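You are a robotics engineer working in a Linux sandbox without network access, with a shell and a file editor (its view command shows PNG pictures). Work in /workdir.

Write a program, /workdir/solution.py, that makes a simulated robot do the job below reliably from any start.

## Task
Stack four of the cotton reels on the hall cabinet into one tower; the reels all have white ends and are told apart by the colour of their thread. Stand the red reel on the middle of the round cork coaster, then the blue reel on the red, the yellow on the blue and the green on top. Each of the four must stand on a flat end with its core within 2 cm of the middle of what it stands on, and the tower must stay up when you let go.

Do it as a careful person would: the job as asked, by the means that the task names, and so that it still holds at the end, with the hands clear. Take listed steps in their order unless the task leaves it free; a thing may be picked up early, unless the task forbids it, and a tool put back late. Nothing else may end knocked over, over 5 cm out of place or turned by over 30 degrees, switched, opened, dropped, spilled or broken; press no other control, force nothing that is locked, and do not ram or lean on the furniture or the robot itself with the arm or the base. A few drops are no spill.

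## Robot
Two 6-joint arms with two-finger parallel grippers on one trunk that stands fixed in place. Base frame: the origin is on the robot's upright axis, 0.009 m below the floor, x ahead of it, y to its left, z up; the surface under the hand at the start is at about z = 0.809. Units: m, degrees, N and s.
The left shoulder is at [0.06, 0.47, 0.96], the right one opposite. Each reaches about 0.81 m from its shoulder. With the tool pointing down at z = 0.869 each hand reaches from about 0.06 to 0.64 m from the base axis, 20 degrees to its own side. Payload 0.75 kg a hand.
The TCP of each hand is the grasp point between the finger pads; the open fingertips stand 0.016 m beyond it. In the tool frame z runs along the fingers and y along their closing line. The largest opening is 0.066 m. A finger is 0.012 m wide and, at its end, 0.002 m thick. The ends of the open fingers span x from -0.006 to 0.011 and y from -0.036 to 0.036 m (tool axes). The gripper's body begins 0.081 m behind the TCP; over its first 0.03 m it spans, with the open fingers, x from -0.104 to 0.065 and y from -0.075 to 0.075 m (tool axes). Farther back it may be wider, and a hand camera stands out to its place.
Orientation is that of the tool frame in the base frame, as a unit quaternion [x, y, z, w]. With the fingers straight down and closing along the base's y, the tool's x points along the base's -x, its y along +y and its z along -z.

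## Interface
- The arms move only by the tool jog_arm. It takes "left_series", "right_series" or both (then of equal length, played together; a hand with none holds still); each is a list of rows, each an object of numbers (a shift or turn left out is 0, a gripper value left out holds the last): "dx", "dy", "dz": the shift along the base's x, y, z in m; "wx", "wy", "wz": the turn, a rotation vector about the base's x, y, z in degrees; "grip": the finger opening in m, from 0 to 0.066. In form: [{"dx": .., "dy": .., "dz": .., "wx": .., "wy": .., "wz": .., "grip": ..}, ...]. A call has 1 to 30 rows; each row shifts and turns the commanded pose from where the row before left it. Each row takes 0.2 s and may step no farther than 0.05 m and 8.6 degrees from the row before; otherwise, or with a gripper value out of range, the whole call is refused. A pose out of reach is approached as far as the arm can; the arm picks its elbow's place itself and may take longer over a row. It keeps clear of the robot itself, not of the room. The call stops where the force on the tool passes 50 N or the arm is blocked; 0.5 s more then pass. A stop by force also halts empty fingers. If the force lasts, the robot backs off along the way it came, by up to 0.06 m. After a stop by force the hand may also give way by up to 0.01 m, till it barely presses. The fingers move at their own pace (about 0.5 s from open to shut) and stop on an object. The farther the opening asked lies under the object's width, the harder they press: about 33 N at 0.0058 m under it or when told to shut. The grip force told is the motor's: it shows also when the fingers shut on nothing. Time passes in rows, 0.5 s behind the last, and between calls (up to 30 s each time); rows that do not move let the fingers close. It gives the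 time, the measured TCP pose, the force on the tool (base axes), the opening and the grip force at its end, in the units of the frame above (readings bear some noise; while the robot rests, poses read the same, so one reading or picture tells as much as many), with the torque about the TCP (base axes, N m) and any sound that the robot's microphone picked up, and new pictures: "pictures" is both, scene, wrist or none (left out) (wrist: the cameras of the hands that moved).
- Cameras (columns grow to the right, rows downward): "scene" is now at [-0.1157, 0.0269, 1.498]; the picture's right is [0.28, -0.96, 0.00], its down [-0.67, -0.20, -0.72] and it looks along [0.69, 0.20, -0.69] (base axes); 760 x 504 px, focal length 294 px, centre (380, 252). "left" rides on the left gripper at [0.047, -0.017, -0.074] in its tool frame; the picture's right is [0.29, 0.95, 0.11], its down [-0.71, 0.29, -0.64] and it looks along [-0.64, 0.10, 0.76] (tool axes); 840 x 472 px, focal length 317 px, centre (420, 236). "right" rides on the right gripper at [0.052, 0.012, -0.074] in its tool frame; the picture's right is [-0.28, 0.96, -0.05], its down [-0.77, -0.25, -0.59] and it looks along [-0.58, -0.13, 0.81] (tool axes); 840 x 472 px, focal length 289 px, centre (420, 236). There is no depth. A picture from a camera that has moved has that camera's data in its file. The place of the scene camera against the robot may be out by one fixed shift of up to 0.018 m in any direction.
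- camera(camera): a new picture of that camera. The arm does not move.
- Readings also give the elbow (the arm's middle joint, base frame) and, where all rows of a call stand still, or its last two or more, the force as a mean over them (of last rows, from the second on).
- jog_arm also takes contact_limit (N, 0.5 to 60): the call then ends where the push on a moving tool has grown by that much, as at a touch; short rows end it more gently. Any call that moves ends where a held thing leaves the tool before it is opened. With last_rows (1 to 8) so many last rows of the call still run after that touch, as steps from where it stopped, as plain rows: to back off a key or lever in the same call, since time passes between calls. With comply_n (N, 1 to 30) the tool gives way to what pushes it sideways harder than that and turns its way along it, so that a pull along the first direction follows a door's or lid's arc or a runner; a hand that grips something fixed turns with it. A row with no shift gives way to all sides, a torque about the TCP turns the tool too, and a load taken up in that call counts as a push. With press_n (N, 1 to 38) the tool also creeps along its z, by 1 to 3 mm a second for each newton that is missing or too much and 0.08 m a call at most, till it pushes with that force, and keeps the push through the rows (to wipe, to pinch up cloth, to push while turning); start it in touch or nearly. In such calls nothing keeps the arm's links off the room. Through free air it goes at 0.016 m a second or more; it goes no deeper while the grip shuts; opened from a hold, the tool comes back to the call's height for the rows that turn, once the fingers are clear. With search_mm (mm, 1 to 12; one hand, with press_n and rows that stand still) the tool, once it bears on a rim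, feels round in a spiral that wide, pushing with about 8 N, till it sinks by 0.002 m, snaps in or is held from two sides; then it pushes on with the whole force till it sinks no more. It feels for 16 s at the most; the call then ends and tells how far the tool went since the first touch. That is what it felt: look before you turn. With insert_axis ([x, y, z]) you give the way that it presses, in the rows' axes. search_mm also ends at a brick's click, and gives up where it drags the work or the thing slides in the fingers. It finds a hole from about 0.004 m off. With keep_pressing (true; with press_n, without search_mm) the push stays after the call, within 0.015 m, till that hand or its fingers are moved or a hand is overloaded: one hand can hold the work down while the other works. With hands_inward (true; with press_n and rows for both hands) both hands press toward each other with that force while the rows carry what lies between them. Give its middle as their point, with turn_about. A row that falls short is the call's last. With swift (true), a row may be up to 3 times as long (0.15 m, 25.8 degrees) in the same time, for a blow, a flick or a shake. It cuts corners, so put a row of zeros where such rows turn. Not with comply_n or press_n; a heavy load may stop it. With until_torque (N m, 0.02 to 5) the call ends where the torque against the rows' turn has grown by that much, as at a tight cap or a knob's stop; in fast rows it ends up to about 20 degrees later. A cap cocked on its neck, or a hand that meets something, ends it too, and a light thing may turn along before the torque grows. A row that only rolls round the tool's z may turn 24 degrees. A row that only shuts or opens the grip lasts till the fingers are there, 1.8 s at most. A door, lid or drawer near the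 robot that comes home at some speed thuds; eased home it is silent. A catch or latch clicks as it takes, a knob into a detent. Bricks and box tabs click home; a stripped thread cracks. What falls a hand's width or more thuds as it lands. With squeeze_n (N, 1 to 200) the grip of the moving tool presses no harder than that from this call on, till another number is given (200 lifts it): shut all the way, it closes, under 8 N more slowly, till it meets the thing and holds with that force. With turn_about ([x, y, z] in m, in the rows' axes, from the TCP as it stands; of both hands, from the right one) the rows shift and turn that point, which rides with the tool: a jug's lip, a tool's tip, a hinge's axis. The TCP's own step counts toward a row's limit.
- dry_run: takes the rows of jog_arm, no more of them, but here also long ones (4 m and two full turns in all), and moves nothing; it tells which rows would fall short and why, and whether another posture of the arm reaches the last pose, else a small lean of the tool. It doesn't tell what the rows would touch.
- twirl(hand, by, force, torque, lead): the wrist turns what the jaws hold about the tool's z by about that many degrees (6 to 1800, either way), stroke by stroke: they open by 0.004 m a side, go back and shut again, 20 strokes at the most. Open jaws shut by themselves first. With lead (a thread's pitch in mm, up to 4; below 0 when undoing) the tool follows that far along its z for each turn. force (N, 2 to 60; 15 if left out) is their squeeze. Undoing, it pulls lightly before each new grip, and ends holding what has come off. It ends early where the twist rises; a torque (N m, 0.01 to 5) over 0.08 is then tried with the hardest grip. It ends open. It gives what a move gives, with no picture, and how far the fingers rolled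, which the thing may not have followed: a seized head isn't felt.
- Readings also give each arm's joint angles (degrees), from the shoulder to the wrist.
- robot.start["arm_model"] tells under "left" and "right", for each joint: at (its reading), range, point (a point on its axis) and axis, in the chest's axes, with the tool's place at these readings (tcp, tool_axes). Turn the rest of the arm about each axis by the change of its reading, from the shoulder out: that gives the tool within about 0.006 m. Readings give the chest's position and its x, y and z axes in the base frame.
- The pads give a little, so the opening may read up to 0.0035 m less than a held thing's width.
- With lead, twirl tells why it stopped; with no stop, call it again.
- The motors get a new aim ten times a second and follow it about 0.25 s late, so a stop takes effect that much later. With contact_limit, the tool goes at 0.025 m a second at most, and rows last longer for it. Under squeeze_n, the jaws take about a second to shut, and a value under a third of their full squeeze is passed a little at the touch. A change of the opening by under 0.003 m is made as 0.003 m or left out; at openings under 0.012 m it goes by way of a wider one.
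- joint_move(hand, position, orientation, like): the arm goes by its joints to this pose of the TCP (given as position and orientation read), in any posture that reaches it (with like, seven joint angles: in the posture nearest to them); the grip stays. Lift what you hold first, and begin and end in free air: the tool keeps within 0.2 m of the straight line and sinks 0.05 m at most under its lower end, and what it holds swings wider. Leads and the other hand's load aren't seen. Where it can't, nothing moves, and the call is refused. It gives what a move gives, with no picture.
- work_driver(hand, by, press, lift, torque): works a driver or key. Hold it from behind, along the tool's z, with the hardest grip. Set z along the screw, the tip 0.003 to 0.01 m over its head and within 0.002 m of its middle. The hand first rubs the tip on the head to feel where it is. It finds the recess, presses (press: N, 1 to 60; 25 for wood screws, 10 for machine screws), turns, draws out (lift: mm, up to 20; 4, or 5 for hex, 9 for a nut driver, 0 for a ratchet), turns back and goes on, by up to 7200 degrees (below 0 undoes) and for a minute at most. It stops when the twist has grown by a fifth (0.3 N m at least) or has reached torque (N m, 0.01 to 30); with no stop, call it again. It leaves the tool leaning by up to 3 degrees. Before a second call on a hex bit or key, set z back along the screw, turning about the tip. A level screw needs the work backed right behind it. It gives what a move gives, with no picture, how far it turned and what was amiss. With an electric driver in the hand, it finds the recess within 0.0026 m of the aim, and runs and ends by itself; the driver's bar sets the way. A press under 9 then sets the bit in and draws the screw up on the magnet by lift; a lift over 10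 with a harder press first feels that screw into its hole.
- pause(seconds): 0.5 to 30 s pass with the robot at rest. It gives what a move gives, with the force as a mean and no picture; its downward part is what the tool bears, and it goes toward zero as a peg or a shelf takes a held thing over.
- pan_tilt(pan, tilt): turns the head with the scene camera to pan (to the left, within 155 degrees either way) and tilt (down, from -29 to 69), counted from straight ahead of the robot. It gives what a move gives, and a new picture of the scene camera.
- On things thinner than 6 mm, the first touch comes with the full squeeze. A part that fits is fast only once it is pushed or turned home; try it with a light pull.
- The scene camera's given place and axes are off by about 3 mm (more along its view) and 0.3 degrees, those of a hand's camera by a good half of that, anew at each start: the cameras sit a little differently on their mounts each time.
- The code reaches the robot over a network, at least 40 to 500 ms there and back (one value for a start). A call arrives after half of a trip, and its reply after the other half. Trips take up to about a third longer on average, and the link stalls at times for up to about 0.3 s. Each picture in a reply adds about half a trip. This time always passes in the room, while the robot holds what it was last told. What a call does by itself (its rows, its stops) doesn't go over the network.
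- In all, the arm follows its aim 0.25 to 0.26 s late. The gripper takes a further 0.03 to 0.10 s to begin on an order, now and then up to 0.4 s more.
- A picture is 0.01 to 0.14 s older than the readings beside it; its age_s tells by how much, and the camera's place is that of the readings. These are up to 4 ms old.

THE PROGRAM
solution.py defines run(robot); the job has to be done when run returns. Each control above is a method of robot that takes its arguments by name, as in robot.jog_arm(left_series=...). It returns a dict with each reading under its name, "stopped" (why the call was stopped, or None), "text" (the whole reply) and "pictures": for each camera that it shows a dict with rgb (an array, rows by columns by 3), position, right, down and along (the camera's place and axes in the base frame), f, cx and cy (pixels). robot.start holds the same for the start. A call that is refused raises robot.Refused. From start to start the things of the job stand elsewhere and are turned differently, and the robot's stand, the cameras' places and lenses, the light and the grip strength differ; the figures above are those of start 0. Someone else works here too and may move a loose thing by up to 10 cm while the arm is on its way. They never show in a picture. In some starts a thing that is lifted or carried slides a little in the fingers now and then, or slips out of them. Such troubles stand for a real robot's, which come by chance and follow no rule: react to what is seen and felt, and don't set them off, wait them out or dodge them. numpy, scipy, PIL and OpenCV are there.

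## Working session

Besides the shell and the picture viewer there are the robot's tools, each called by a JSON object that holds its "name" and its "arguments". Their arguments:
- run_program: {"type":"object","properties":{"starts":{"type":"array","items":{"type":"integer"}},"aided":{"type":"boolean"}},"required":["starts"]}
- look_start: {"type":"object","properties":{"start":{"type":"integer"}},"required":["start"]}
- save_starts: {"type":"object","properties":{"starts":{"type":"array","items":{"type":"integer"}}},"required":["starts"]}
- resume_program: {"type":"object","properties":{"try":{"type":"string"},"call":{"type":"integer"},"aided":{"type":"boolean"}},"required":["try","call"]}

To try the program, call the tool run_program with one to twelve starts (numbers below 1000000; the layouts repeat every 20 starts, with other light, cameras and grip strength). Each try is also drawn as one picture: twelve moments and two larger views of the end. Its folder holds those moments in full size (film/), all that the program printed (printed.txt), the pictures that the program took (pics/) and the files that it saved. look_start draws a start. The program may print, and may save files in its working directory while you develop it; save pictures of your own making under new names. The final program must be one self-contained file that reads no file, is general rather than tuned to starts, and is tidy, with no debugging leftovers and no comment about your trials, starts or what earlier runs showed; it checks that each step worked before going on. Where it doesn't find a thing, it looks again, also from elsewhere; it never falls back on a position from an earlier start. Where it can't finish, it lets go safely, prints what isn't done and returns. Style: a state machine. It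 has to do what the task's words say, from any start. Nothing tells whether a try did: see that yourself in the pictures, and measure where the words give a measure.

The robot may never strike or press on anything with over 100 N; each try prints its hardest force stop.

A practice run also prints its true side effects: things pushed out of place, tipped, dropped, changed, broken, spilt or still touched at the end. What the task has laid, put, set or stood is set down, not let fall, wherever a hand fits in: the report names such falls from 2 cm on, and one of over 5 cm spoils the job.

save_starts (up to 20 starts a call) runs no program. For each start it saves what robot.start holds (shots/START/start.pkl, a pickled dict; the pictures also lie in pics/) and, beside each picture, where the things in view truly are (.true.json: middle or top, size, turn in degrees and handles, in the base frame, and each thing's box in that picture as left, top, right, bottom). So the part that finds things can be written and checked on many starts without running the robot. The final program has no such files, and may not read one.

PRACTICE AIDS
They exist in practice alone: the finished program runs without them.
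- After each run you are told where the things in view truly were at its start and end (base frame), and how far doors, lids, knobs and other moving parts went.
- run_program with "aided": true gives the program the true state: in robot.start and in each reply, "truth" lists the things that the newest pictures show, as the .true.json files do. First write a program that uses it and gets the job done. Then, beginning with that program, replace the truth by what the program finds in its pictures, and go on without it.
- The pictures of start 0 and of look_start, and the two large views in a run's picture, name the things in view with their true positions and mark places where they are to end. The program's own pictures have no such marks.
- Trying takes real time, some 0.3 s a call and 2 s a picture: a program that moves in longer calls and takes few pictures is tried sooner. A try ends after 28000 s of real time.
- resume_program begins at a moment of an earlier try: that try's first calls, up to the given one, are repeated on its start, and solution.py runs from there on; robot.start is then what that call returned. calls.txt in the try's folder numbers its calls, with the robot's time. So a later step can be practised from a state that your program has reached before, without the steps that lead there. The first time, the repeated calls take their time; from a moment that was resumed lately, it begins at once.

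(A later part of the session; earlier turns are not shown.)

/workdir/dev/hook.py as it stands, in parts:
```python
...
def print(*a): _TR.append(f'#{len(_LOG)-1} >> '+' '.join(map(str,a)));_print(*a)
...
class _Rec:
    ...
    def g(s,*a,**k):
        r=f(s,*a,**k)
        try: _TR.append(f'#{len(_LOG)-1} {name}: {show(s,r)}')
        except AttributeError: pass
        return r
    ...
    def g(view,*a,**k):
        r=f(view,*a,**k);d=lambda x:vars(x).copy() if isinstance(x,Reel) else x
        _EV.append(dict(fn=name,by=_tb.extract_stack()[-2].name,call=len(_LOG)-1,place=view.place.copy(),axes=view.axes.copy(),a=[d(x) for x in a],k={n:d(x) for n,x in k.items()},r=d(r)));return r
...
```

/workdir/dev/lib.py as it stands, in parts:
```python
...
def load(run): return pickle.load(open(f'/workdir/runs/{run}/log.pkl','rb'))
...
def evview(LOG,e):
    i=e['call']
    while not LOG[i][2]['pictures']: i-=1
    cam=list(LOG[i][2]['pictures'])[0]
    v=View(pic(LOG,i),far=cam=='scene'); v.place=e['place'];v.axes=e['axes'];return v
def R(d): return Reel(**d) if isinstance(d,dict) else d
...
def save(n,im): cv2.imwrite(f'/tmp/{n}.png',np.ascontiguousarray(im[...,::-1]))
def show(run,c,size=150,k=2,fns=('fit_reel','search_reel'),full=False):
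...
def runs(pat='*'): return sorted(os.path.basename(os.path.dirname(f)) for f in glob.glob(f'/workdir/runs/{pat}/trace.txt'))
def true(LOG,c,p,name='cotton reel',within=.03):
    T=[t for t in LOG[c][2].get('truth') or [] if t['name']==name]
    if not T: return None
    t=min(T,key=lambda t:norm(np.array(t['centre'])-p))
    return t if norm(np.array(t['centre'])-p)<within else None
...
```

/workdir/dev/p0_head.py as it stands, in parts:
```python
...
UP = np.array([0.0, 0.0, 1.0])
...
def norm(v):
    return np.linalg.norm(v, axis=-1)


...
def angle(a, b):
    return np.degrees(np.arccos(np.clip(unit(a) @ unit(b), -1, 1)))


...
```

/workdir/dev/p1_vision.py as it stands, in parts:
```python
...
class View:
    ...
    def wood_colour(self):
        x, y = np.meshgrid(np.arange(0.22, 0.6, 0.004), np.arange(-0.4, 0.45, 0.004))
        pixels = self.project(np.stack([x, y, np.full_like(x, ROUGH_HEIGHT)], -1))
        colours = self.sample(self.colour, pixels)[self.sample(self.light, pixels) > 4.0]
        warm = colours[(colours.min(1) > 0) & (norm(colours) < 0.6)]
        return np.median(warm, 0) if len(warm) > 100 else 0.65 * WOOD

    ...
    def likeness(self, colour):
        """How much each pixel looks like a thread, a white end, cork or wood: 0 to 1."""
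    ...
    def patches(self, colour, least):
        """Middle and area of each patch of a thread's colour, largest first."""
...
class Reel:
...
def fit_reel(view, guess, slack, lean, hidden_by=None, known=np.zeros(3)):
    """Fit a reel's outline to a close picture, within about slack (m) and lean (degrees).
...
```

```bash
cd /workdir && awk '/The blue reel stands/,/The yellow reel stands/' runs/010_start10/trace.txt | cut -c1-210
```

```text
#57 >> The blue reel stands, 3 mm from the middle.
#61 draw_map: coaster [417.5 86.4 806.0] tower [0.64, 0.59] yellow [278.8 110.8 815.0] s0.67 lean 0.0; green [468.6 217.2 815.0] s0.67 lean 0.0
#61 plan: SIGHT yellow left pitch 20 swivel -0 open 0.066 cost 0.1 tower True stand True
#63 sight: GRASP yellow [278.5 117.3 807.8] s0.66 lean 0.0 offset [-0.3 6.5 -7.2] tilt 1.9 err [0.5 -6.7 -1.2] tilt 0
#64 see_standing: tool [5.1 -1.3 72.0] s0.73 lean 0.0 lead -6 err [0.3 -6.7 -1.0] tilt 0
#65 see_standing: tool [1.6 1.7 36.6] s0.88 lean 0.1 lead -6 err [0.7 -6.9 -0.8] tilt 0
#66 see_standing: tool [3.5 1.5 19.5] s0.91 lean 0.4 lead -7 err [0.5 -6.9 -1.0] tilt 0
#67 see_standing: tool [4.8 -0.0 10.0] s0.91 lean 0.5 lead -6 err [0.5 -6.9 -0.9] tilt 0
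#68 grasp: LIFT
#69 see_held: tool [6.5 0.7 9.6] s0.77 lean 0.9 w 0.0256 lead 10 err [-0.0 -7.1 0.2] tilt 1
#72 see_held: tool [6.6 0.7 9.6] s0.68 lean 0.7 w 0.0256 lead -8 err [1.3 -6.2 -0.1] tilt 1
#72 carry: REFIND pitch 20 swivel 0 open 0.066 cost 0.4 rest-goal [0.0 -0.0 0.0]
#75 draw_map: coaster [417.7 86.5 806.0] tower [0.64, 0.59] yellow [329.6 327.6 815.0] s0.36 lean 90.0; green [468.9 216.9 815.0] s0.69 lean 0.0
#75 refind: CARRY
#78 see_held: tool [6.5 0.8 9.6] s0.68 lean 0.2 w 0.0256 lead -7 err [1.0 -5.9 -0.0] tilt 0
#78 carry: REFIND pitch 20 swivel 0 open 0.066 cost 0.4 rest-goal [0.0 -0.0 0.0]
#81 draw_map: coaster [418.5 86.8 806.0] tower [0.64, 0.6] yellow [331.1 328.9 815.0] s0.37 lean 90.0; green [470.4 217.2 815.0] s0.69 lean 0.0
#81 refind: CARRY
#84 see_held: tool [7.0 0.7 9.8] s0.67 lean 0.4 w 0.0256 lead -7 err [1.2 -5.8 -0.3] tilt 1
#84 carry: REFIND pitch 21 swivel 0 open 0.066 cost 0.4 rest-goal [0.0 -0.0 0.0]
#87 draw_map: coaster [417.3 86.3 806.0] tower [0.68, 0.59] yellow [315.9 303.1 815.0] s0.42 lean 0.0; green [468.2 216.5 815.0] s0.70 lean 0.0
#87 refind: CARRY
#90 see_held: tool [6.8 0.5 9.8] s0.67 lean 0.3 w 0.0256 lead -7 err [0.6 -5.9 -0.2] tilt 1
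#90 carry: REFIND pitch 21 swivel 0 open 0.066 cost 0.4 rest-goal [0.0 0.0 0.0]
#90 >> REFIND: the hand camera does not find the place for the reel
#91 recover: CARRY
#93 carry: PUT_DOWN pitch 21 swivel 0 open 0.066 cost 0.1 rest-goal [0.0 0.0 0.0]
#93 see_held: tool [6.6 0.3 9.7] s0.74 lean 0.7 w 0.0256 lead -6 err [-0.4 -7.6 -0.6] tilt 1
#101 touch_down: lead -9.1
#104 release: WITHDRAW
#108 draw_map: coaster [417.6 86.6 806.0] tower [0.64, 0.58] yellow [340.3 -20.0 815.0] s0.74 lean 0.0; green [468.9 217.4 815.0] s0.69 lean 0.0
#108 plan: SIGHT yellow left pitch 25 swivel 0 open 0.066 cost 0.0 tower True stand True
#110 sight: GRASP yellow [339.7 -13.0 806.8] s0.72 lean 0.0 offset [-0.6 6.9 -8.2] tilt 2.5 err [-0.3 -7.0 -2.2] tilt 0
#111 see_standing: tool [2.8 -0.3 64.5] s0.80 lean 0.0 lead -2 err [-0.5 -7.5 -0.8] tilt 0
#112 see_standing: tool [5.8 -1.1 36.2] s0.88 lean 0.8 lead -3 err [-1.0 -7.3 -0.3] tilt 0
#113 see_standing: tool [3.9 -0.6 17.0] s0.91 lean 0.8 lead -2 err [-0.6 -7.5 0.1] tilt 0
#114 see_standing: tool [5.1 -0.4 10.5] s0.90 lean 1.0 lead -2 err [-0.7 -7.4 -0.1] tilt 0
#115 grasp: LIFT
#116 see_held: tool [6.0 0.6 10.7] s0.76 lean 1.1 w 0.0256 lead 22 err [-0.0 -7.3 0.7] tilt 0
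#119 see_held: tool [5.7 0.6 10.6] s0.70 lean 1.0 w 0.0256 lead -6 err [0.7 -6.5 0.7] tilt 2
#119 carry: STACK pitch 26 swivel 0 open 0.066 cost 0.3 rest-goal [3.3 -2.4 1.8]
#120 see_held: tool [5.6 0.5 10.6] s0.73 lean 0.3 w 0.0256 lead -2 err [2.1 -6.4 -0.1] tilt 3
#120 see_rest: True miss [-2.0 0.7 -18.2] err [1.0 -6.7 1.7] tilt 0
#121 see_held: tool [6.2 0.5 10.8] s0.72 lean 0.3 w 0.0256 lead -7 err [2.0 -6.1 -0.7] tilt 3
#121 see_rest: True miss [-3.5 1.9 -12.6] err [0.5 -6.2 1.7] tilt 0
#122 see_held: tool [5.7 0.6 10.6] s0.72 lean 0.3 w 0.0256 lead -6 err [1.6 -6.7 0.6] tilt 3
#122 see_rest: True miss [-1.2 -0.4 -5.9] err [0.5 -6.1 1.7] tilt 0
#123 see_held: tool [6.3 0.5 10.9] s0.72 lean 0.2 w 0.0256 lead -7 err [1.6 -6.6 -0.4] tilt 3
#123 see_rest: True miss [-1.7 -0.0 -3.9] err [-0.0 -5.6 1.7] tilt 0
#125 touch_down: lead -6.9
#126 see_held: tool [5.9 0.4 10.8] s0.75 lean 0.1 w 0.0256 lead -7 err [1.6 -6.7 0.1] tilt 3
#126 see_rest: True miss [0.0 -0.3 0.5] err [0.7 -6.0 1.7] tilt 0
#126 stack: RELEASE
#129 release: CHECK
#130 see_rest: False miss [2.1 -1.5 -0.0] err [0.7 -5.0 1.7] tilt 0
#130 >> CHECK: the yellow reel does not stand where it was set
#132 recover: WITHDRAW
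#136 draw_map: coaster [417.4 86.3 806.0] tower [0.63, 0.52, 0.76] green [468.8 217.3 815.0] s0.69 lean 0.0
#136 plan: SIGHT yellow left pitch 25 swivel 0 open 0.066 cost 0.3 tower True stand True
#138 sight: GRASP yellow [421.0 94.9 874.5] s0.61 lean 0.0 offset [0.6 7.1 -6.5] tilt 1.4 err [3.0 -6.1 -0.5] tilt 0
#139 see_standing: tool [-0.1 -0.6 62.9] s0.67 lean 0.0 lead -3 err [1.4 -5.9 -0.3] tilt 0
#140 see_standing: tool [4.0 -0.4 34.4] s0.81 lean 0.8 lead -2 err [1.3 -6.0 -0.3] tilt 0
#141 see_standing: tool [5.1 -0.3 18.5] s0.78 lean 0.7 lead -3 err [1.3 -6.0 -0.2] tilt 0
#142 see_standing: tool [5.0 -0.0 10.0] s0.76 lean 0.7 lead -3 err [1.3 -6.0 0.1] tilt 0
#143 grasp: LIFT
#144 see_held: tool [6.9 0.9 9.7] s0.71 lean 1.6 w 0.0256 lead 18 err [1.4 -6.0 0.5] tilt 0
#147 see_held: tool [7.0 0.8 9.7] s0.71 lean 1.0 w 0.0256 lead -7 err [0.5 -6.5 0.1] tilt 2
#147 carry: STACK pitch 26 swivel 0 open 0.066 cost 0.3 rest-goal [3.8 -2.9 1.6]
#148 see_held: tool [7.0 0.7 9.7] s0.73 lean 0.6 w 0.0256 lead -3 err [1.9 -6.1 -0.4] tilt 3
#148 see_rest: True miss [0.5 1.0 -17.9] err [1.5 -5.1 1.8] tilt 0
#149 see_held: tool [6.8 0.4 9.7] s0.72 lean 0.4 w 0.0256 lead -5 err [2.1 -7.0 -0.5] tilt 3
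#149 see_rest: True miss [-2.2 2.8 -10.8] err [0.9 -5.1 1.8] tilt 0
#150 see_held: tool [6.9 0.6 9.7] s0.73 lean 0.8 w 0.0256 lead -6 err [1.9 -6.2 -0.2] tilt 3
#150 see_rest: True miss [0.4 0.2 -5.0] err [1.4 -5.0 1.8] tilt 0
#151 see_held: tool [6.8 0.6 9.7] s0.73 lean 0.6 w 0.0256 lead -7 err [2.1 -6.3 0.1] tilt 3
#151 see_rest: True miss [0.2 0.2 -4.4] err [1.4 -5.1 1.8] tilt 0
#154 touch_down: lead -6.3
#155 see_held: tool [6.7 0.6 9.7] s0.73 lean 0.5 w 0.0256 lead -6 err [2.3 -6.6 0.1] tilt 3
#155 see_rest: True miss [-1.1 -0.4 1.6] err [0.2 -5.0 2.8] tilt 0
#155 stack: RELEASE
#158 release: CHECK
#159 see_rest: True miss [0.4 -1.2 0.0] err [1.2 -5.0 1.8] tilt 0
#159 >> The yellow reel stands, 1 mm from the middle.
```

```bash
cd /workdir && cat > /tmp/a.py <<'E'
import sys;sys.path.insert(0,'/workdir/dev')
from lib import *
L10=load('010_start10');L9=load('010_start9')
ims=[show(L10,72,220),show(L10,119,220),show(L10,126,220),show(L10,130,220)]
ims2=[show(L9,100,220),show(L9,104,220),show(L9,108,220),show(L9,112,220)]
save('a',np.vstack([np.hstack(ims),np.hstack(ims2)]))
for L,cs in((L10,(72,119,120,123,126,130)),(L9,(100,104,108,112))):
  for c in cs:
    for e in L[1]:
        if e['call']==c and e['r']: print(c,e['fn'],e['by'],e['r']['colour'],e['r']['centre'],round(e['r']['score'],2),round(e['r']['sharpness'],2),round(angle(e['r']['axis'],UP)))
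E
python /tmp/a.py
```

```text
72 fit_reel track_held_reel yellow [0.4093 0.1058 0.9339] 0.68 2.55 1
119 fit_reel track_held_reel yellow [0.4047 0.1095 0.9337] 0.7 2.51 1
119 fit_reel search_reel blue [0.418  0.0961 0.847 ] 0.43 2.29 4
119 fit_reel search_reel blue [0.4181 0.0961 0.8469] 0.43 2.29 4
119 fit_reel search_reel blue [0.418  0.0961 0.847 ] 0.43 2.29 4
119 fit_reel search_reel blue [0.4181 0.0961 0.8469] 0.43 2.29 4
119 fit_reel search_reel blue [0.4127 0.0981 0.8518] 0.14 0.72 75
119 fit_reel search_reel blue [0.4186 0.0951 0.8462] 0.07 0.92 83
119 fit_reel search_reel blue [0.4215 0.0931 0.8412] 0.15 1.0 90
119 fit_reel search_reel blue [0.421  0.0934 0.8422] 0.14 1.01 89
119 fit_reel search_reel blue [0.4248 0.0902 0.8376] 0.18 1.0 91
119 fit_reel search_reel blue [0.4248 0.0901 0.8376] 0.19 1.0 91
119 fit_reel search_reel blue [0.413  0.1074 0.8544] 0.13 0.68 101
119 fit_reel search_reel blue [0.413  0.1073 0.8544] 0.13 0.68 101
119 fit_reel search_reel blue [0.4196 0.0951 0.8446] 0.06 0.93 97
119 fit_reel search_reel blue [0.4226 0.0925 0.8401] 0.05 1.13 100
119 fit_reel search_reel blue [0.4231 0.0923 0.8396] 0.05 1.12 101
119 fit_reel search_reel blue [0.423  0.0924 0.8393] 0.05 1.15 100
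119 search_reel carry blue [0.4181 0.0961 0.8469] 0.43 2.29 4
120 fit_reel track_held_reel yellow [0.4231 0.0926 0.8949] 0.73 2.56 0
120 fit_reel see_rest blue [0.421  0.0933 0.8467] 0.37 1.98 2
123 fit_reel track_held_reel yellow [0.4216 0.0944 0.8806] 0.72 2.61 0
123 fit_reel see_rest blue [0.42   0.0944 0.8467] 0.37 1.92 2
126 fit_reel track_held_reel yellow [0.4206 0.0943 0.8761] 0.75 2.62 0
126 fit_reel see_rest blue [0.4207 0.094  0.8467] 0.36 1.62 0
130 fit_reel check yellow [0.4186 0.0955 0.8767] 0.68 2.28 4
130 fit_reel see_rest blue [0.4199 0.0942 0.8467] 0.19 1.02 1
100 fit_reel track_held_reel green [0.4375 0.0942 0.96  ] 0.52 2.18 1
100 fit_reel search_reel yellow [0.4525 0.077  0.8724] 0.51 1.42 1
100 fit_reel search_reel yellow [0.4526 0.0769 0.8723] 0.51 1.42 1
100 fit_reel search_reel yellow [0.4525 0.077  0.8723] 0.51 1.42 1
100 fit_reel search_reel yellow [0.4526 0.0769 0.8723] 0.51 1.42 1
100 fit_reel search_reel yellow [0.438  0.0811 0.8832] 0.09 0.43 90
100 fit_reel search_reel yellow [0.4404 0.0849 0.8834] 0.18 0.5 84
100 fit_reel search_reel yellow [0.4561 0.0788 0.8951] 0.06 0.44 99
100 fit_reel search_reel yellow [0.457  0.0814 0.8945] 0.06 0.52 109
100 fit_reel search_reel yellow [0.4562 0.0921 0.9004] 0.05 0.46 97
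100 fit_reel search_reel yellow [0.4549 0.0921 0.9018] 0.06 0.46 99
100 fit_reel search_reel yellow [0.441  0.0959 0.8666] 0.2 0.26 94
100 fit_reel search_reel yellow [0.4404 0.0935 0.8664] 0.22 0.29 107
100 fit_reel search_reel yellow [0.44   0.0856 0.8847] 0.06 0.52 90
100 fit_reel search_reel yellow [0.4405 0.0852 0.8845] 0.02 0.57 89
100 fit_reel search_reel yellow [0.44   0.0855 0.8851] 0.02 0.57 89
100 fit_reel search_reel yellow [0.4387 0.086  0.886 ] 0.05 0.56 87
100 search_reel carry yellow [0.4526 0.0769 0.8723] 0.51 1.42 1
104 fit_reel track_held_reel green [0.452  0.0806 0.9107] 0.51 2.07 0
104 fit_reel see_rest yellow [0.4516 0.0808 0.8775] 0.42 1.45 2
108 fit_reel track_held_reel green [0.4519 0.0807 0.9048] 0.51 2.02 0
108 fit_reel see_rest yellow [0.4506 0.0814 0.8775] 0.33 1.31 1
112 fit_reel check green [0.4467 0.0875 0.9075] 0.2 0.98 1
```

View /tmp/a.png

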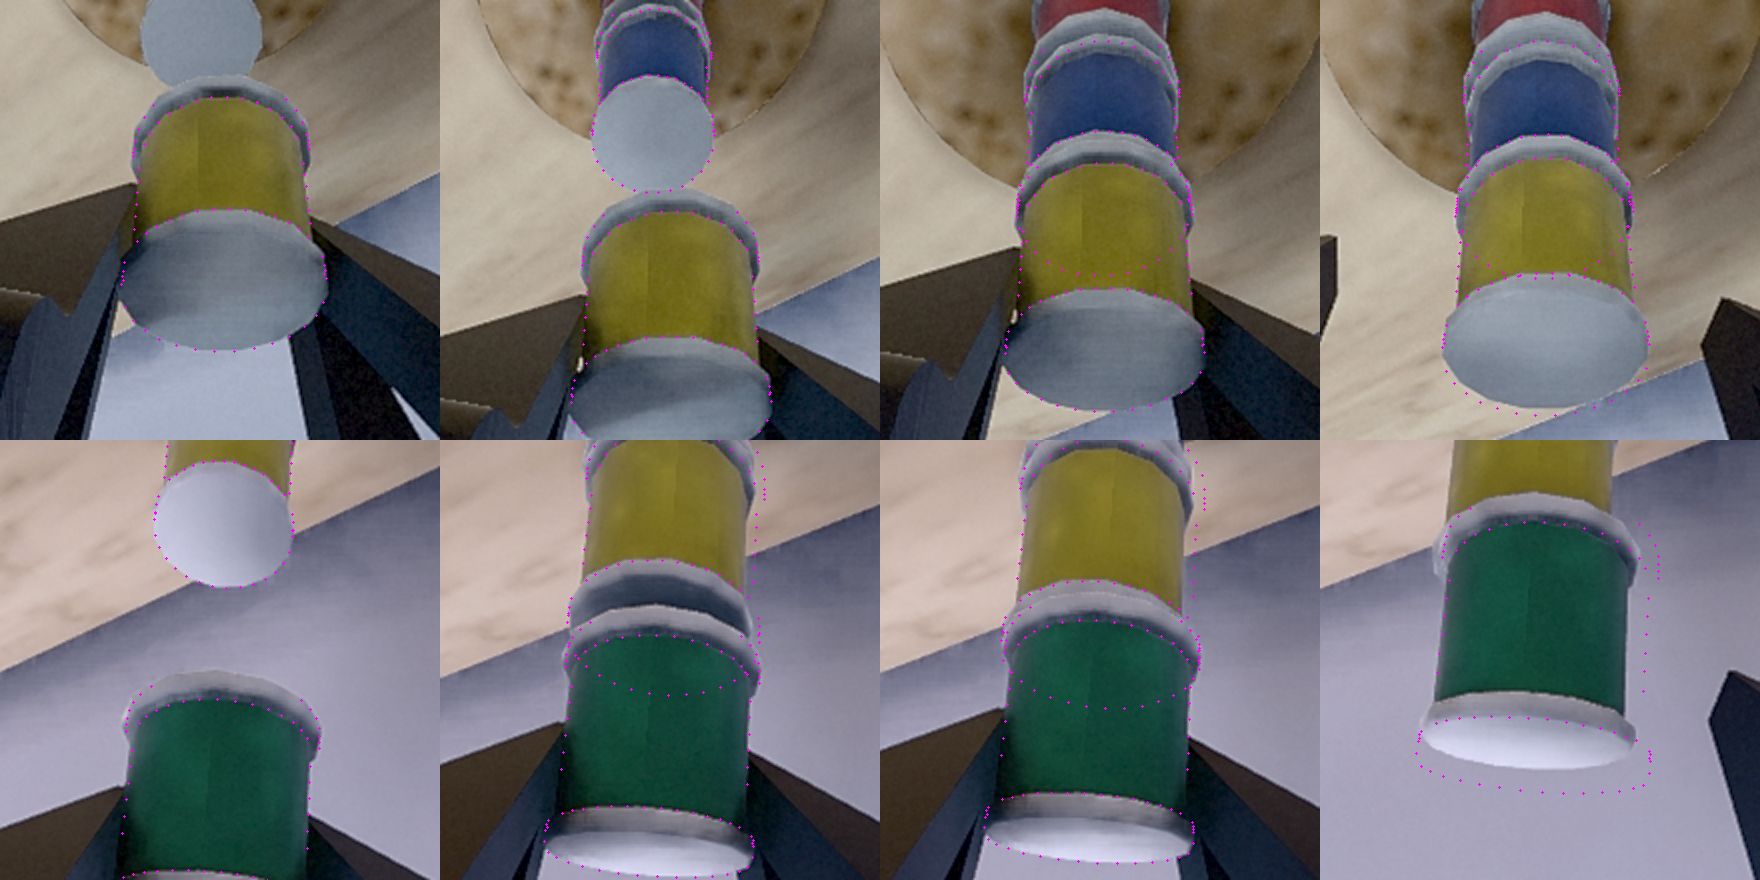

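```bash
cd /workdir && cat dev/t_sup.py dev/mkset.py; cat > /tmp/a.py <<'E'
import sys;sys.path.insert(0,'/workdir/dev')
from lib import *
L10=load('010_start10')
rows=[]
for c in (72,130):
    e=[e for e in L10[1] if e['call']==c][0]; v=evview(L10[0],e)
    im=show(L10,c,full=True)
    rows.append(np.hstack([im,(255*np.dstack([v.likeness('blue'),v.likeness('white'),v.likeness('blue')])).astype(np.uint8)]))
    print(v.patches('blue',40)[:8], v.wood_colour())
save('a',np.vstack(rows))
E
python /tmp/a.py
```

```text
import sys;sys.path.insert(0,'/workdir/dev')
import os;os.environ['OMP_NUM_THREADS']=os.environ['OPENBLAS_NUM_THREADS']='1'
from lib import *
from multiprocessing import Pool
cv2.setNumThreads(1)
np.set_printoptions(precision=2);P=lambda x:np.percentile(x,[0,10,50,90,100])
S=dataset('support')[::2]+dataset('support_check')
def one(i):
    s=S[i];v=sview(s);g=R(s['ref']);h=R(s['held']);gap=(h.centre-g.centre)[2]-.03
    a=fit_reel(v,g,.003,3,h);b=fit_reel(v,g,.003,1,h,known=UP)
    return s['run'],s['c'],g.colour,'check' if 'check' in s['kind'] else 'far' if gap>.033 else 'mid' if gap>.012 else 'near',1e3*(a.centre-g.centre)[2],1e3*norm(b.centre-g.centre),b.score
with Pool(2) as p: O=p.map(one,range(len(S)))
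for k in('far','mid','near','check'):
    for col in ORDER[:3]:
        A=np.array([o[4:] for o in O if o[2:4]==(col,k)]);print(k,col,len(A),'free dz',P(A[:,0]),'level err',P(A[:,1]),'s',P(A[:,2])[:3])
import sys;sys.path.insert(0,'/workdir/dev')
from lib import *
S=[]
for run in runs('00[478]*'):
    LOG,EV=load(run);ref=None;done=set();err=None
    for e in EV:
        c=e['call']
        if c>150 or e['by']=='search_reel': continue
        base=lambda:dict(run=run,c=c,pic=list(LOG[c][2]['pictures'].values())[0],place=e['place'],axes=e['axes'])
        if e['by']=='see_standing':
            r=R(e['r']);t=true(LOG,c,r.centre)
            ref=(r.colour,(r.centre-e['place'])@e['axes'].T,UP@e['axes'].T,r.axis@e['axes'].T)
        elif e['by']=='see_held' and c not in done:
            done.add(c);v=evview(LOG,e)
            g=Reel(ref[0],e['place']+ref[1]@e['axes'],unit(ref[2]+ref[3])@e['axes'])
            g.centre=g.centre+tcp(LOG,c)[1][:,0]*.0015
            h=fit_reel(v,g,.003,1,keep_distance=True);t=true(LOG,c,h.centre)
            err=(c,h,h.centre-t['centre']) if t else None
            S.append(dict(base(),kind='held',ref=vars(h)))
        elif e['by'] in('see_rest','carry') and err and err[0]==c:
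            if e['fn']=='find_coaster':
                t=true(LOG,c,e['a'][0],'coaster');p=t and np.array(t['centre'])+err[2]+.003*UP
                if t: S.append(dict(base(),kind='coaster',ref=p,held=vars(err[1])))
            else:
                g=R(e['a'][0]);t=true(LOG,c,g.centre,within=.018)
                if t: S.append(dict(base(),kind='support',ref=vars(Reel(g.colour,t['centre']+err[2],UP)),held=vars(err[1])))
        elif e['by']=='see_rest':
            h=R(e['a'][2] if e['fn']=='find_coaster' else e['a'][3]);t=true(LOG,c,h.centre)
            if not t or c in done: continue
            d=h.centre-t['centre']
            if e['fn']=='find_coaster':
                u=true(LOG,c,e['a'][0],'coaster')
                if u: S.append(dict(base(),kind='coaster_check',ref=u['centre']+d+.003*UP,held=vars(h)))
            else:
                u=true(LOG,c,t['centre']-.03*UP,within=.015)
                if u: S.append(dict(base(),kind='support_check',ref=vars(Reel(e['a'][0]['colour'],u['centre']+d,UP)),held=vars(h)))
pickle.dump(S,open('/workdir/dev/set.pkl','wb'))
from collections import Counter;print(Counter(s['kind'] for s in S))
[(array([428.2294,  36.6364]), np.int32(231))] [0.295 0.232]
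[(array([435.9153,  72.1287]), np.int32(1818))] [0.298 0.239]
```

View /tmp/a.png

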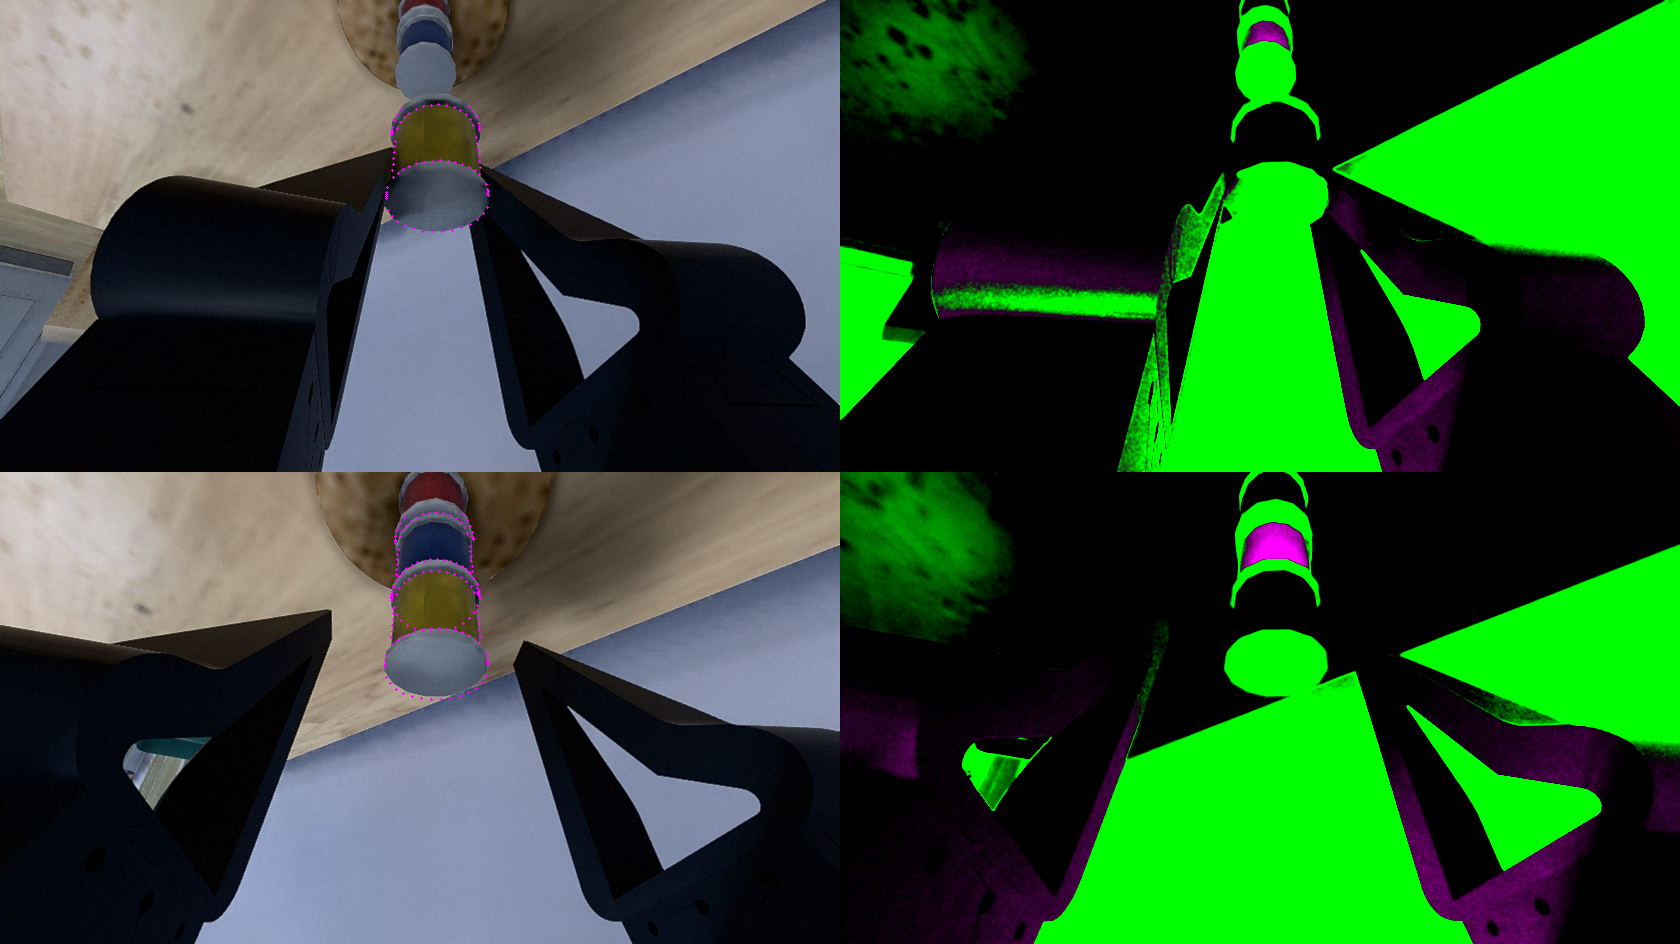

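```bash
cd /workdir && cat > dev/t_h.py <<'E'
import sys;sys.path.insert(0,'/workdir/dev')
import os;os.environ['OMP_NUM_THREADS']=os.environ['OPENBLAS_NUM_THREADS']='1'
from lib import *
from multiprocessing import Pool
cv2.setNumThreads(1)
def one(run):
    LOG,EV=load(run);out=[];line=None
    for e in EV:
        c=e['call']
        if e['by']=='carry' and e['fn']=='search_reel' and e['r']:
            if line: out.append(line)
            h=R(e['a'][2]);g=R(e['a'][0]);r=R(e['r']);th=true(LOG,c,h.centre);ts=true(LOG,c,r.centre,within=.02)
            if not th or not ts: line=None;continue
            d=(h.centre-th['centre'])[2]
            line=f"{run} {c} {g.colour:6s} prior {1e3*(g.centre[2]-ts['centre'][2]-d):5.1f} far {1e3*(r.centre[2]-ts['centre'][2]-d):5.1f} |"
        elif e['by']=='see_rest' and e['fn']=='fit_reel' and line:
            h=R(e['a'][3]);g=R(e['r']);th=true(LOG,c,h.centre);ts=true(LOG,c,g.centre,within=.02)
            if not th or not ts or any(x['by']=='check' and x['call']==c for x in EV): continue
            v=evview(LOG,e);r=fit_reel(v,g,.003,2,h);d=(h.centre-th['centre'])[2]
            line+=f" {1e3*(r.centre[2]-ts['centre'][2]-d):5.1f}({1e3*(g.centre[2]-ts['centre'][2]-d):.1f})"
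        elif e['by']=='check' and line:
            v=evview(LOG,e);r=fit_reel(v,R(e['a'][0]),.004,2);t=true(LOG,c,r.centre)
            s=fit_reel(v,Reel(g.colour,r.centre-.03*UP,UP),.003,1,r,known=UP);u=true(LOG,c,s.centre)
            line+=f" | check {1e3*(r.centre[2]-t['centre'][2]-d):.1f} s{r.score:.2f} {s.score:.2f} e{1e3*norm(r.centre-s.centre-t['centre']+u['centre']):.1f}";out.append(line);line=None
    return out
with Pool(2) as p:
    for o in p.map(one,runs(sys.argv[1])): print('\n'.join(o))
E
python dev/t_h.py '010*'
```

```text
010_start10 43 red    prior  -2.0 far  -0.5 |   1.9(0.5)   2.6(0.1)   1.4(-0.6)   2.0(0.4) | check 0.4 s0.67 0.86 e0.3
010_start10 119 blue   prior  -0.8 far   1.3 |   1.6(1.8)   2.0(2.4)  -0.6(1.1)   0.8(2.1)   1.0(1.5) | check -0.1 s0.74 0.18 e1.1
010_start10 147 blue   prior   0.0 far   2.2 |   1.6(2.1)   1.3(2.2)   0.5(2.0)   1.5(1.6)   2.2(2.6) | check -0.3 s0.72 0.38 e0.9
010_start10 174 yellow prior  -0.6 far  -1.8 |  -1.4(-1.0)  -0.6(-0.7)  -0.3(-0.1)   0.5(0.7) | check 0.6 s0.55 0.60 e0.5
010_start12 45 red    prior  -1.0 far  -0.4 |   2.1(-0.4)   2.0(-0.3)   1.3(-1.2)   2.7(-0.6) | check 0.1 s0.73 0.81 e0.6
010_start12 71 blue   prior  -1.3 far  -0.1 |   2.3(0.4)   1.3(0.4)   0.1(0.2)   1.7(0.5)   1.3(0.5) | check 1.3 s0.73 0.59 e1.2
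010_start12 98 yellow prior   0.3 far  -1.3 |   0.6(0.0)   0.4(-0.3)   1.3(0.2)   0.6(-0.3)   0.1(-0.4)  -0.3(-0.6) | check -0.4 s0.61 0.70 e1.4
010_start13 45 red    prior   1.4 far  -1.4 |  -0.5(0.3)   1.3(0.6)   1.2(0.4)   0.8(0.5) | check -0.2 s0.59 0.84 e0.6
010_start13 71 blue   prior   0.0 far   1.8 |   2.2(2.0)   0.9(1.6)   0.2(1.2)   1.1(1.3)   1.8(1.9) | check 0.4 s0.60 0.50 e1.2
010_start13 98 yellow prior  -1.7 far   0.3 |   2.5(1.3)   2.3(1.3)   1.8(0.7)   2.8(1.1)   1.7(1.1) | check 0.3 s0.48 0.53 e1.4
010_start15 44 red    prior   0.4 far   0.1 |   3.4(0.0)   4.0(0.7)   2.8(0.3)   3.5(0.8)   3.8(0.6) | check 0.5 s0.67 0.80 e0.6
010_start15 69 blue   prior   2.4 far   1.7 |   1.5(2.2)   1.6(1.6)   1.3(1.9)   0.4(1.9)   2.1(2.4) | check 0.8 s0.67 0.70 e0.4
010_start15 96 yellow prior   2.3 far   0.5 |  -1.5(0.3)  -1.0(0.5)   1.5(1.0)  -1.1(0.3)  -0.9(1.2)  -0.9(1.1) | check 0.3 s0.53 0.67 e0.4
010_start16 46 red    prior  -2.8 far   0.4 |   0.6(-1.2)   1.3(-1.0)   1.4(-1.3)   1.9(-1.2)   1.3(-1.4)   1.9(-1.0)   1.6(-0.8) | check 0.1 s0.67 0.84 e2.7
010_start16 75 blue   prior   0.1 far   0.4 |   0.7(0.2)   1.3(-0.1)   2.2(-0.1)   2.2(0.6)   1.1(0.5)   0.4(-0.1) | check 0.2 s0.73 0.60 e1.3
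010_start16 106 yellow prior   0.5 far  -1.3 |  -0.8(-1.0)   0.9(-0.5)  -0.4(-0.9)   1.2(-0.2)   0.8(-0.1)   1.3(-0.3)  -0.0(-0.5) | check 0.2 s0.59 0.60 e0.6
010_start17 46 red    prior   0.3 far   1.6 |   3.1(0.8)   3.9(1.3)   3.6(1.2)   3.1(1.1)   3.8(1.4) | check 1.1 s0.67 0.72 e1.4
010_start17 76 blue   prior   0.4 far   2.3 |   2.8(2.1)   2.6(1.9)   3.1(2.2)   1.9(1.2) | check -0.1 s0.68 0.41 e0.7
010_start17 102 yellow prior   1.2 far   1.6 |   2.4(1.2)   0.7(1.4)   0.6(1.3)   1.8(1.7) | check 0.9 s0.56 0.37 e0.4
010_start19 53 red    prior  -1.3 far  -1.8 |   2.6(-0.8)   2.1(-0.5)   2.3(-0.9)   2.6(-0.7)   2.9(-0.4) | check 0.6 s0.54 0.75 e1.0
010_start19 83 blue   prior  -0.1 far  -0.7 |   0.3(-0.4)   0.5(-0.5)   0.3(-0.8)   1.7(-0.2) | check 0.2 s0.64 0.73 e1.2
010_start19 111 yellow prior  -1.0 far  -1.4 |   1.1(-0.8)  -2.1(-1.5)  -0.2(-0.8)  -1.4(-1.3)  -0.7(-0.9) | check 0.2 s0.47 0.66 e1.4
010_start9 43 red    prior   0.1 far  -0.7 |   1.0(-0.7)   1.0(-1.5)   1.4(-1.0)   2.0(-0.4) | check 0.2 s0.63 0.80 e1.4
010_start9 70 blue   prior   1.1 far  -1.4 |   0.1(-0.8)  -1.2(-0.9)  -0.3(-1.0)   0.0(-0.6)   0.1(-0.7)  -0.5(-0.4) | check -0.7 s0.61 0.58 e0.3
010_start9 100 yellow prior   8.5 far  -0.7 |  -0.4(4.9)  -0.8(4.5)  -0.2(5.0)   0.6(4.9)   0.5(4.7) | check -0.5 s0.50 0.64 e1.2
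010_start9 130 yellow prior  -0.6 far  -1.2 |  -0.0(-0.8)  -0.1(-0.8)   0.6(-0.6)   0.2(-0.7)   2.1(0.4) | check 0.0 s0.53 0.60 e0.7
```

```bash
cd /workdir && python dev/t_sup.py
```

```text
far red 10 free dz [-1.74 -1.3  -0.08  1.03  1.17] level err [1.1  1.21 2.25 3.9  4.35] s [0.61 0.69 0.77]
far blue 13 free dz [-0.82 -0.61  1.18  2.11  2.61] level err [1.16 1.92 3.65 4.21 4.5 ] s [0.43 0.46 0.51]
far yellow 9 free dz [-3.02 -2.48 -0.42  1.18  1.21] level err [1.26 1.29 2.53 4.34 6.73] s [0.36 0.48 0.57]
mid red 17 free dz [-1.54  0.16  1.19  2.36  2.84] level err [1.03 1.05 1.6  3.27 3.87] s [0.61 0.62 0.78]
mid blue 15 free dz [-1.14 -0.02  0.86  3.13  5.75] level err [0.07 0.48 1.14 2.1  2.91] s [0.39 0.41 0.53]
mid yellow 13 free dz [-1.16 -0.33  0.05  1.38  1.64] level err [0.49 1.   1.46 1.97 3.47] s [0.5  0.54 0.58]
near red 34 free dz [-0.9   0.41  2.19  3.08  3.4 ] level err [0.42 0.92 1.61 2.21 2.62] s [0.63 0.73 0.81]
near blue 38 free dz [-1.26 -0.07  1.1   2.56  4.38] level err [0.17 0.55 1.11 1.79 2.97] s [0.33 0.45 0.56]
near yellow 28 free dz [-1.25 -0.5   0.23  1.22  2.08] level err [0.33 0.51 1.3  1.83 2.59] s [0.48 0.54 0.65]
check red 19 free dz [-1.55  1.51  2.96  4.72  5.67] level err [0.28 0.61 1.06 2.51 2.92] s [0.48 0.56 0.73]
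check blue 18 free dz [-1.45 -0.2   3.36  7.04  7.24] level err [0.54 0.79 1.44 2.55 3.64] s [0.26 0.36 0.53]
check yellow 16 free dz [-2.35 -2.24  0.26  2.7   4.01] level err [0.29 0.38 1.17 1.99 2.24] s [0.24 0.3  0.52]
```

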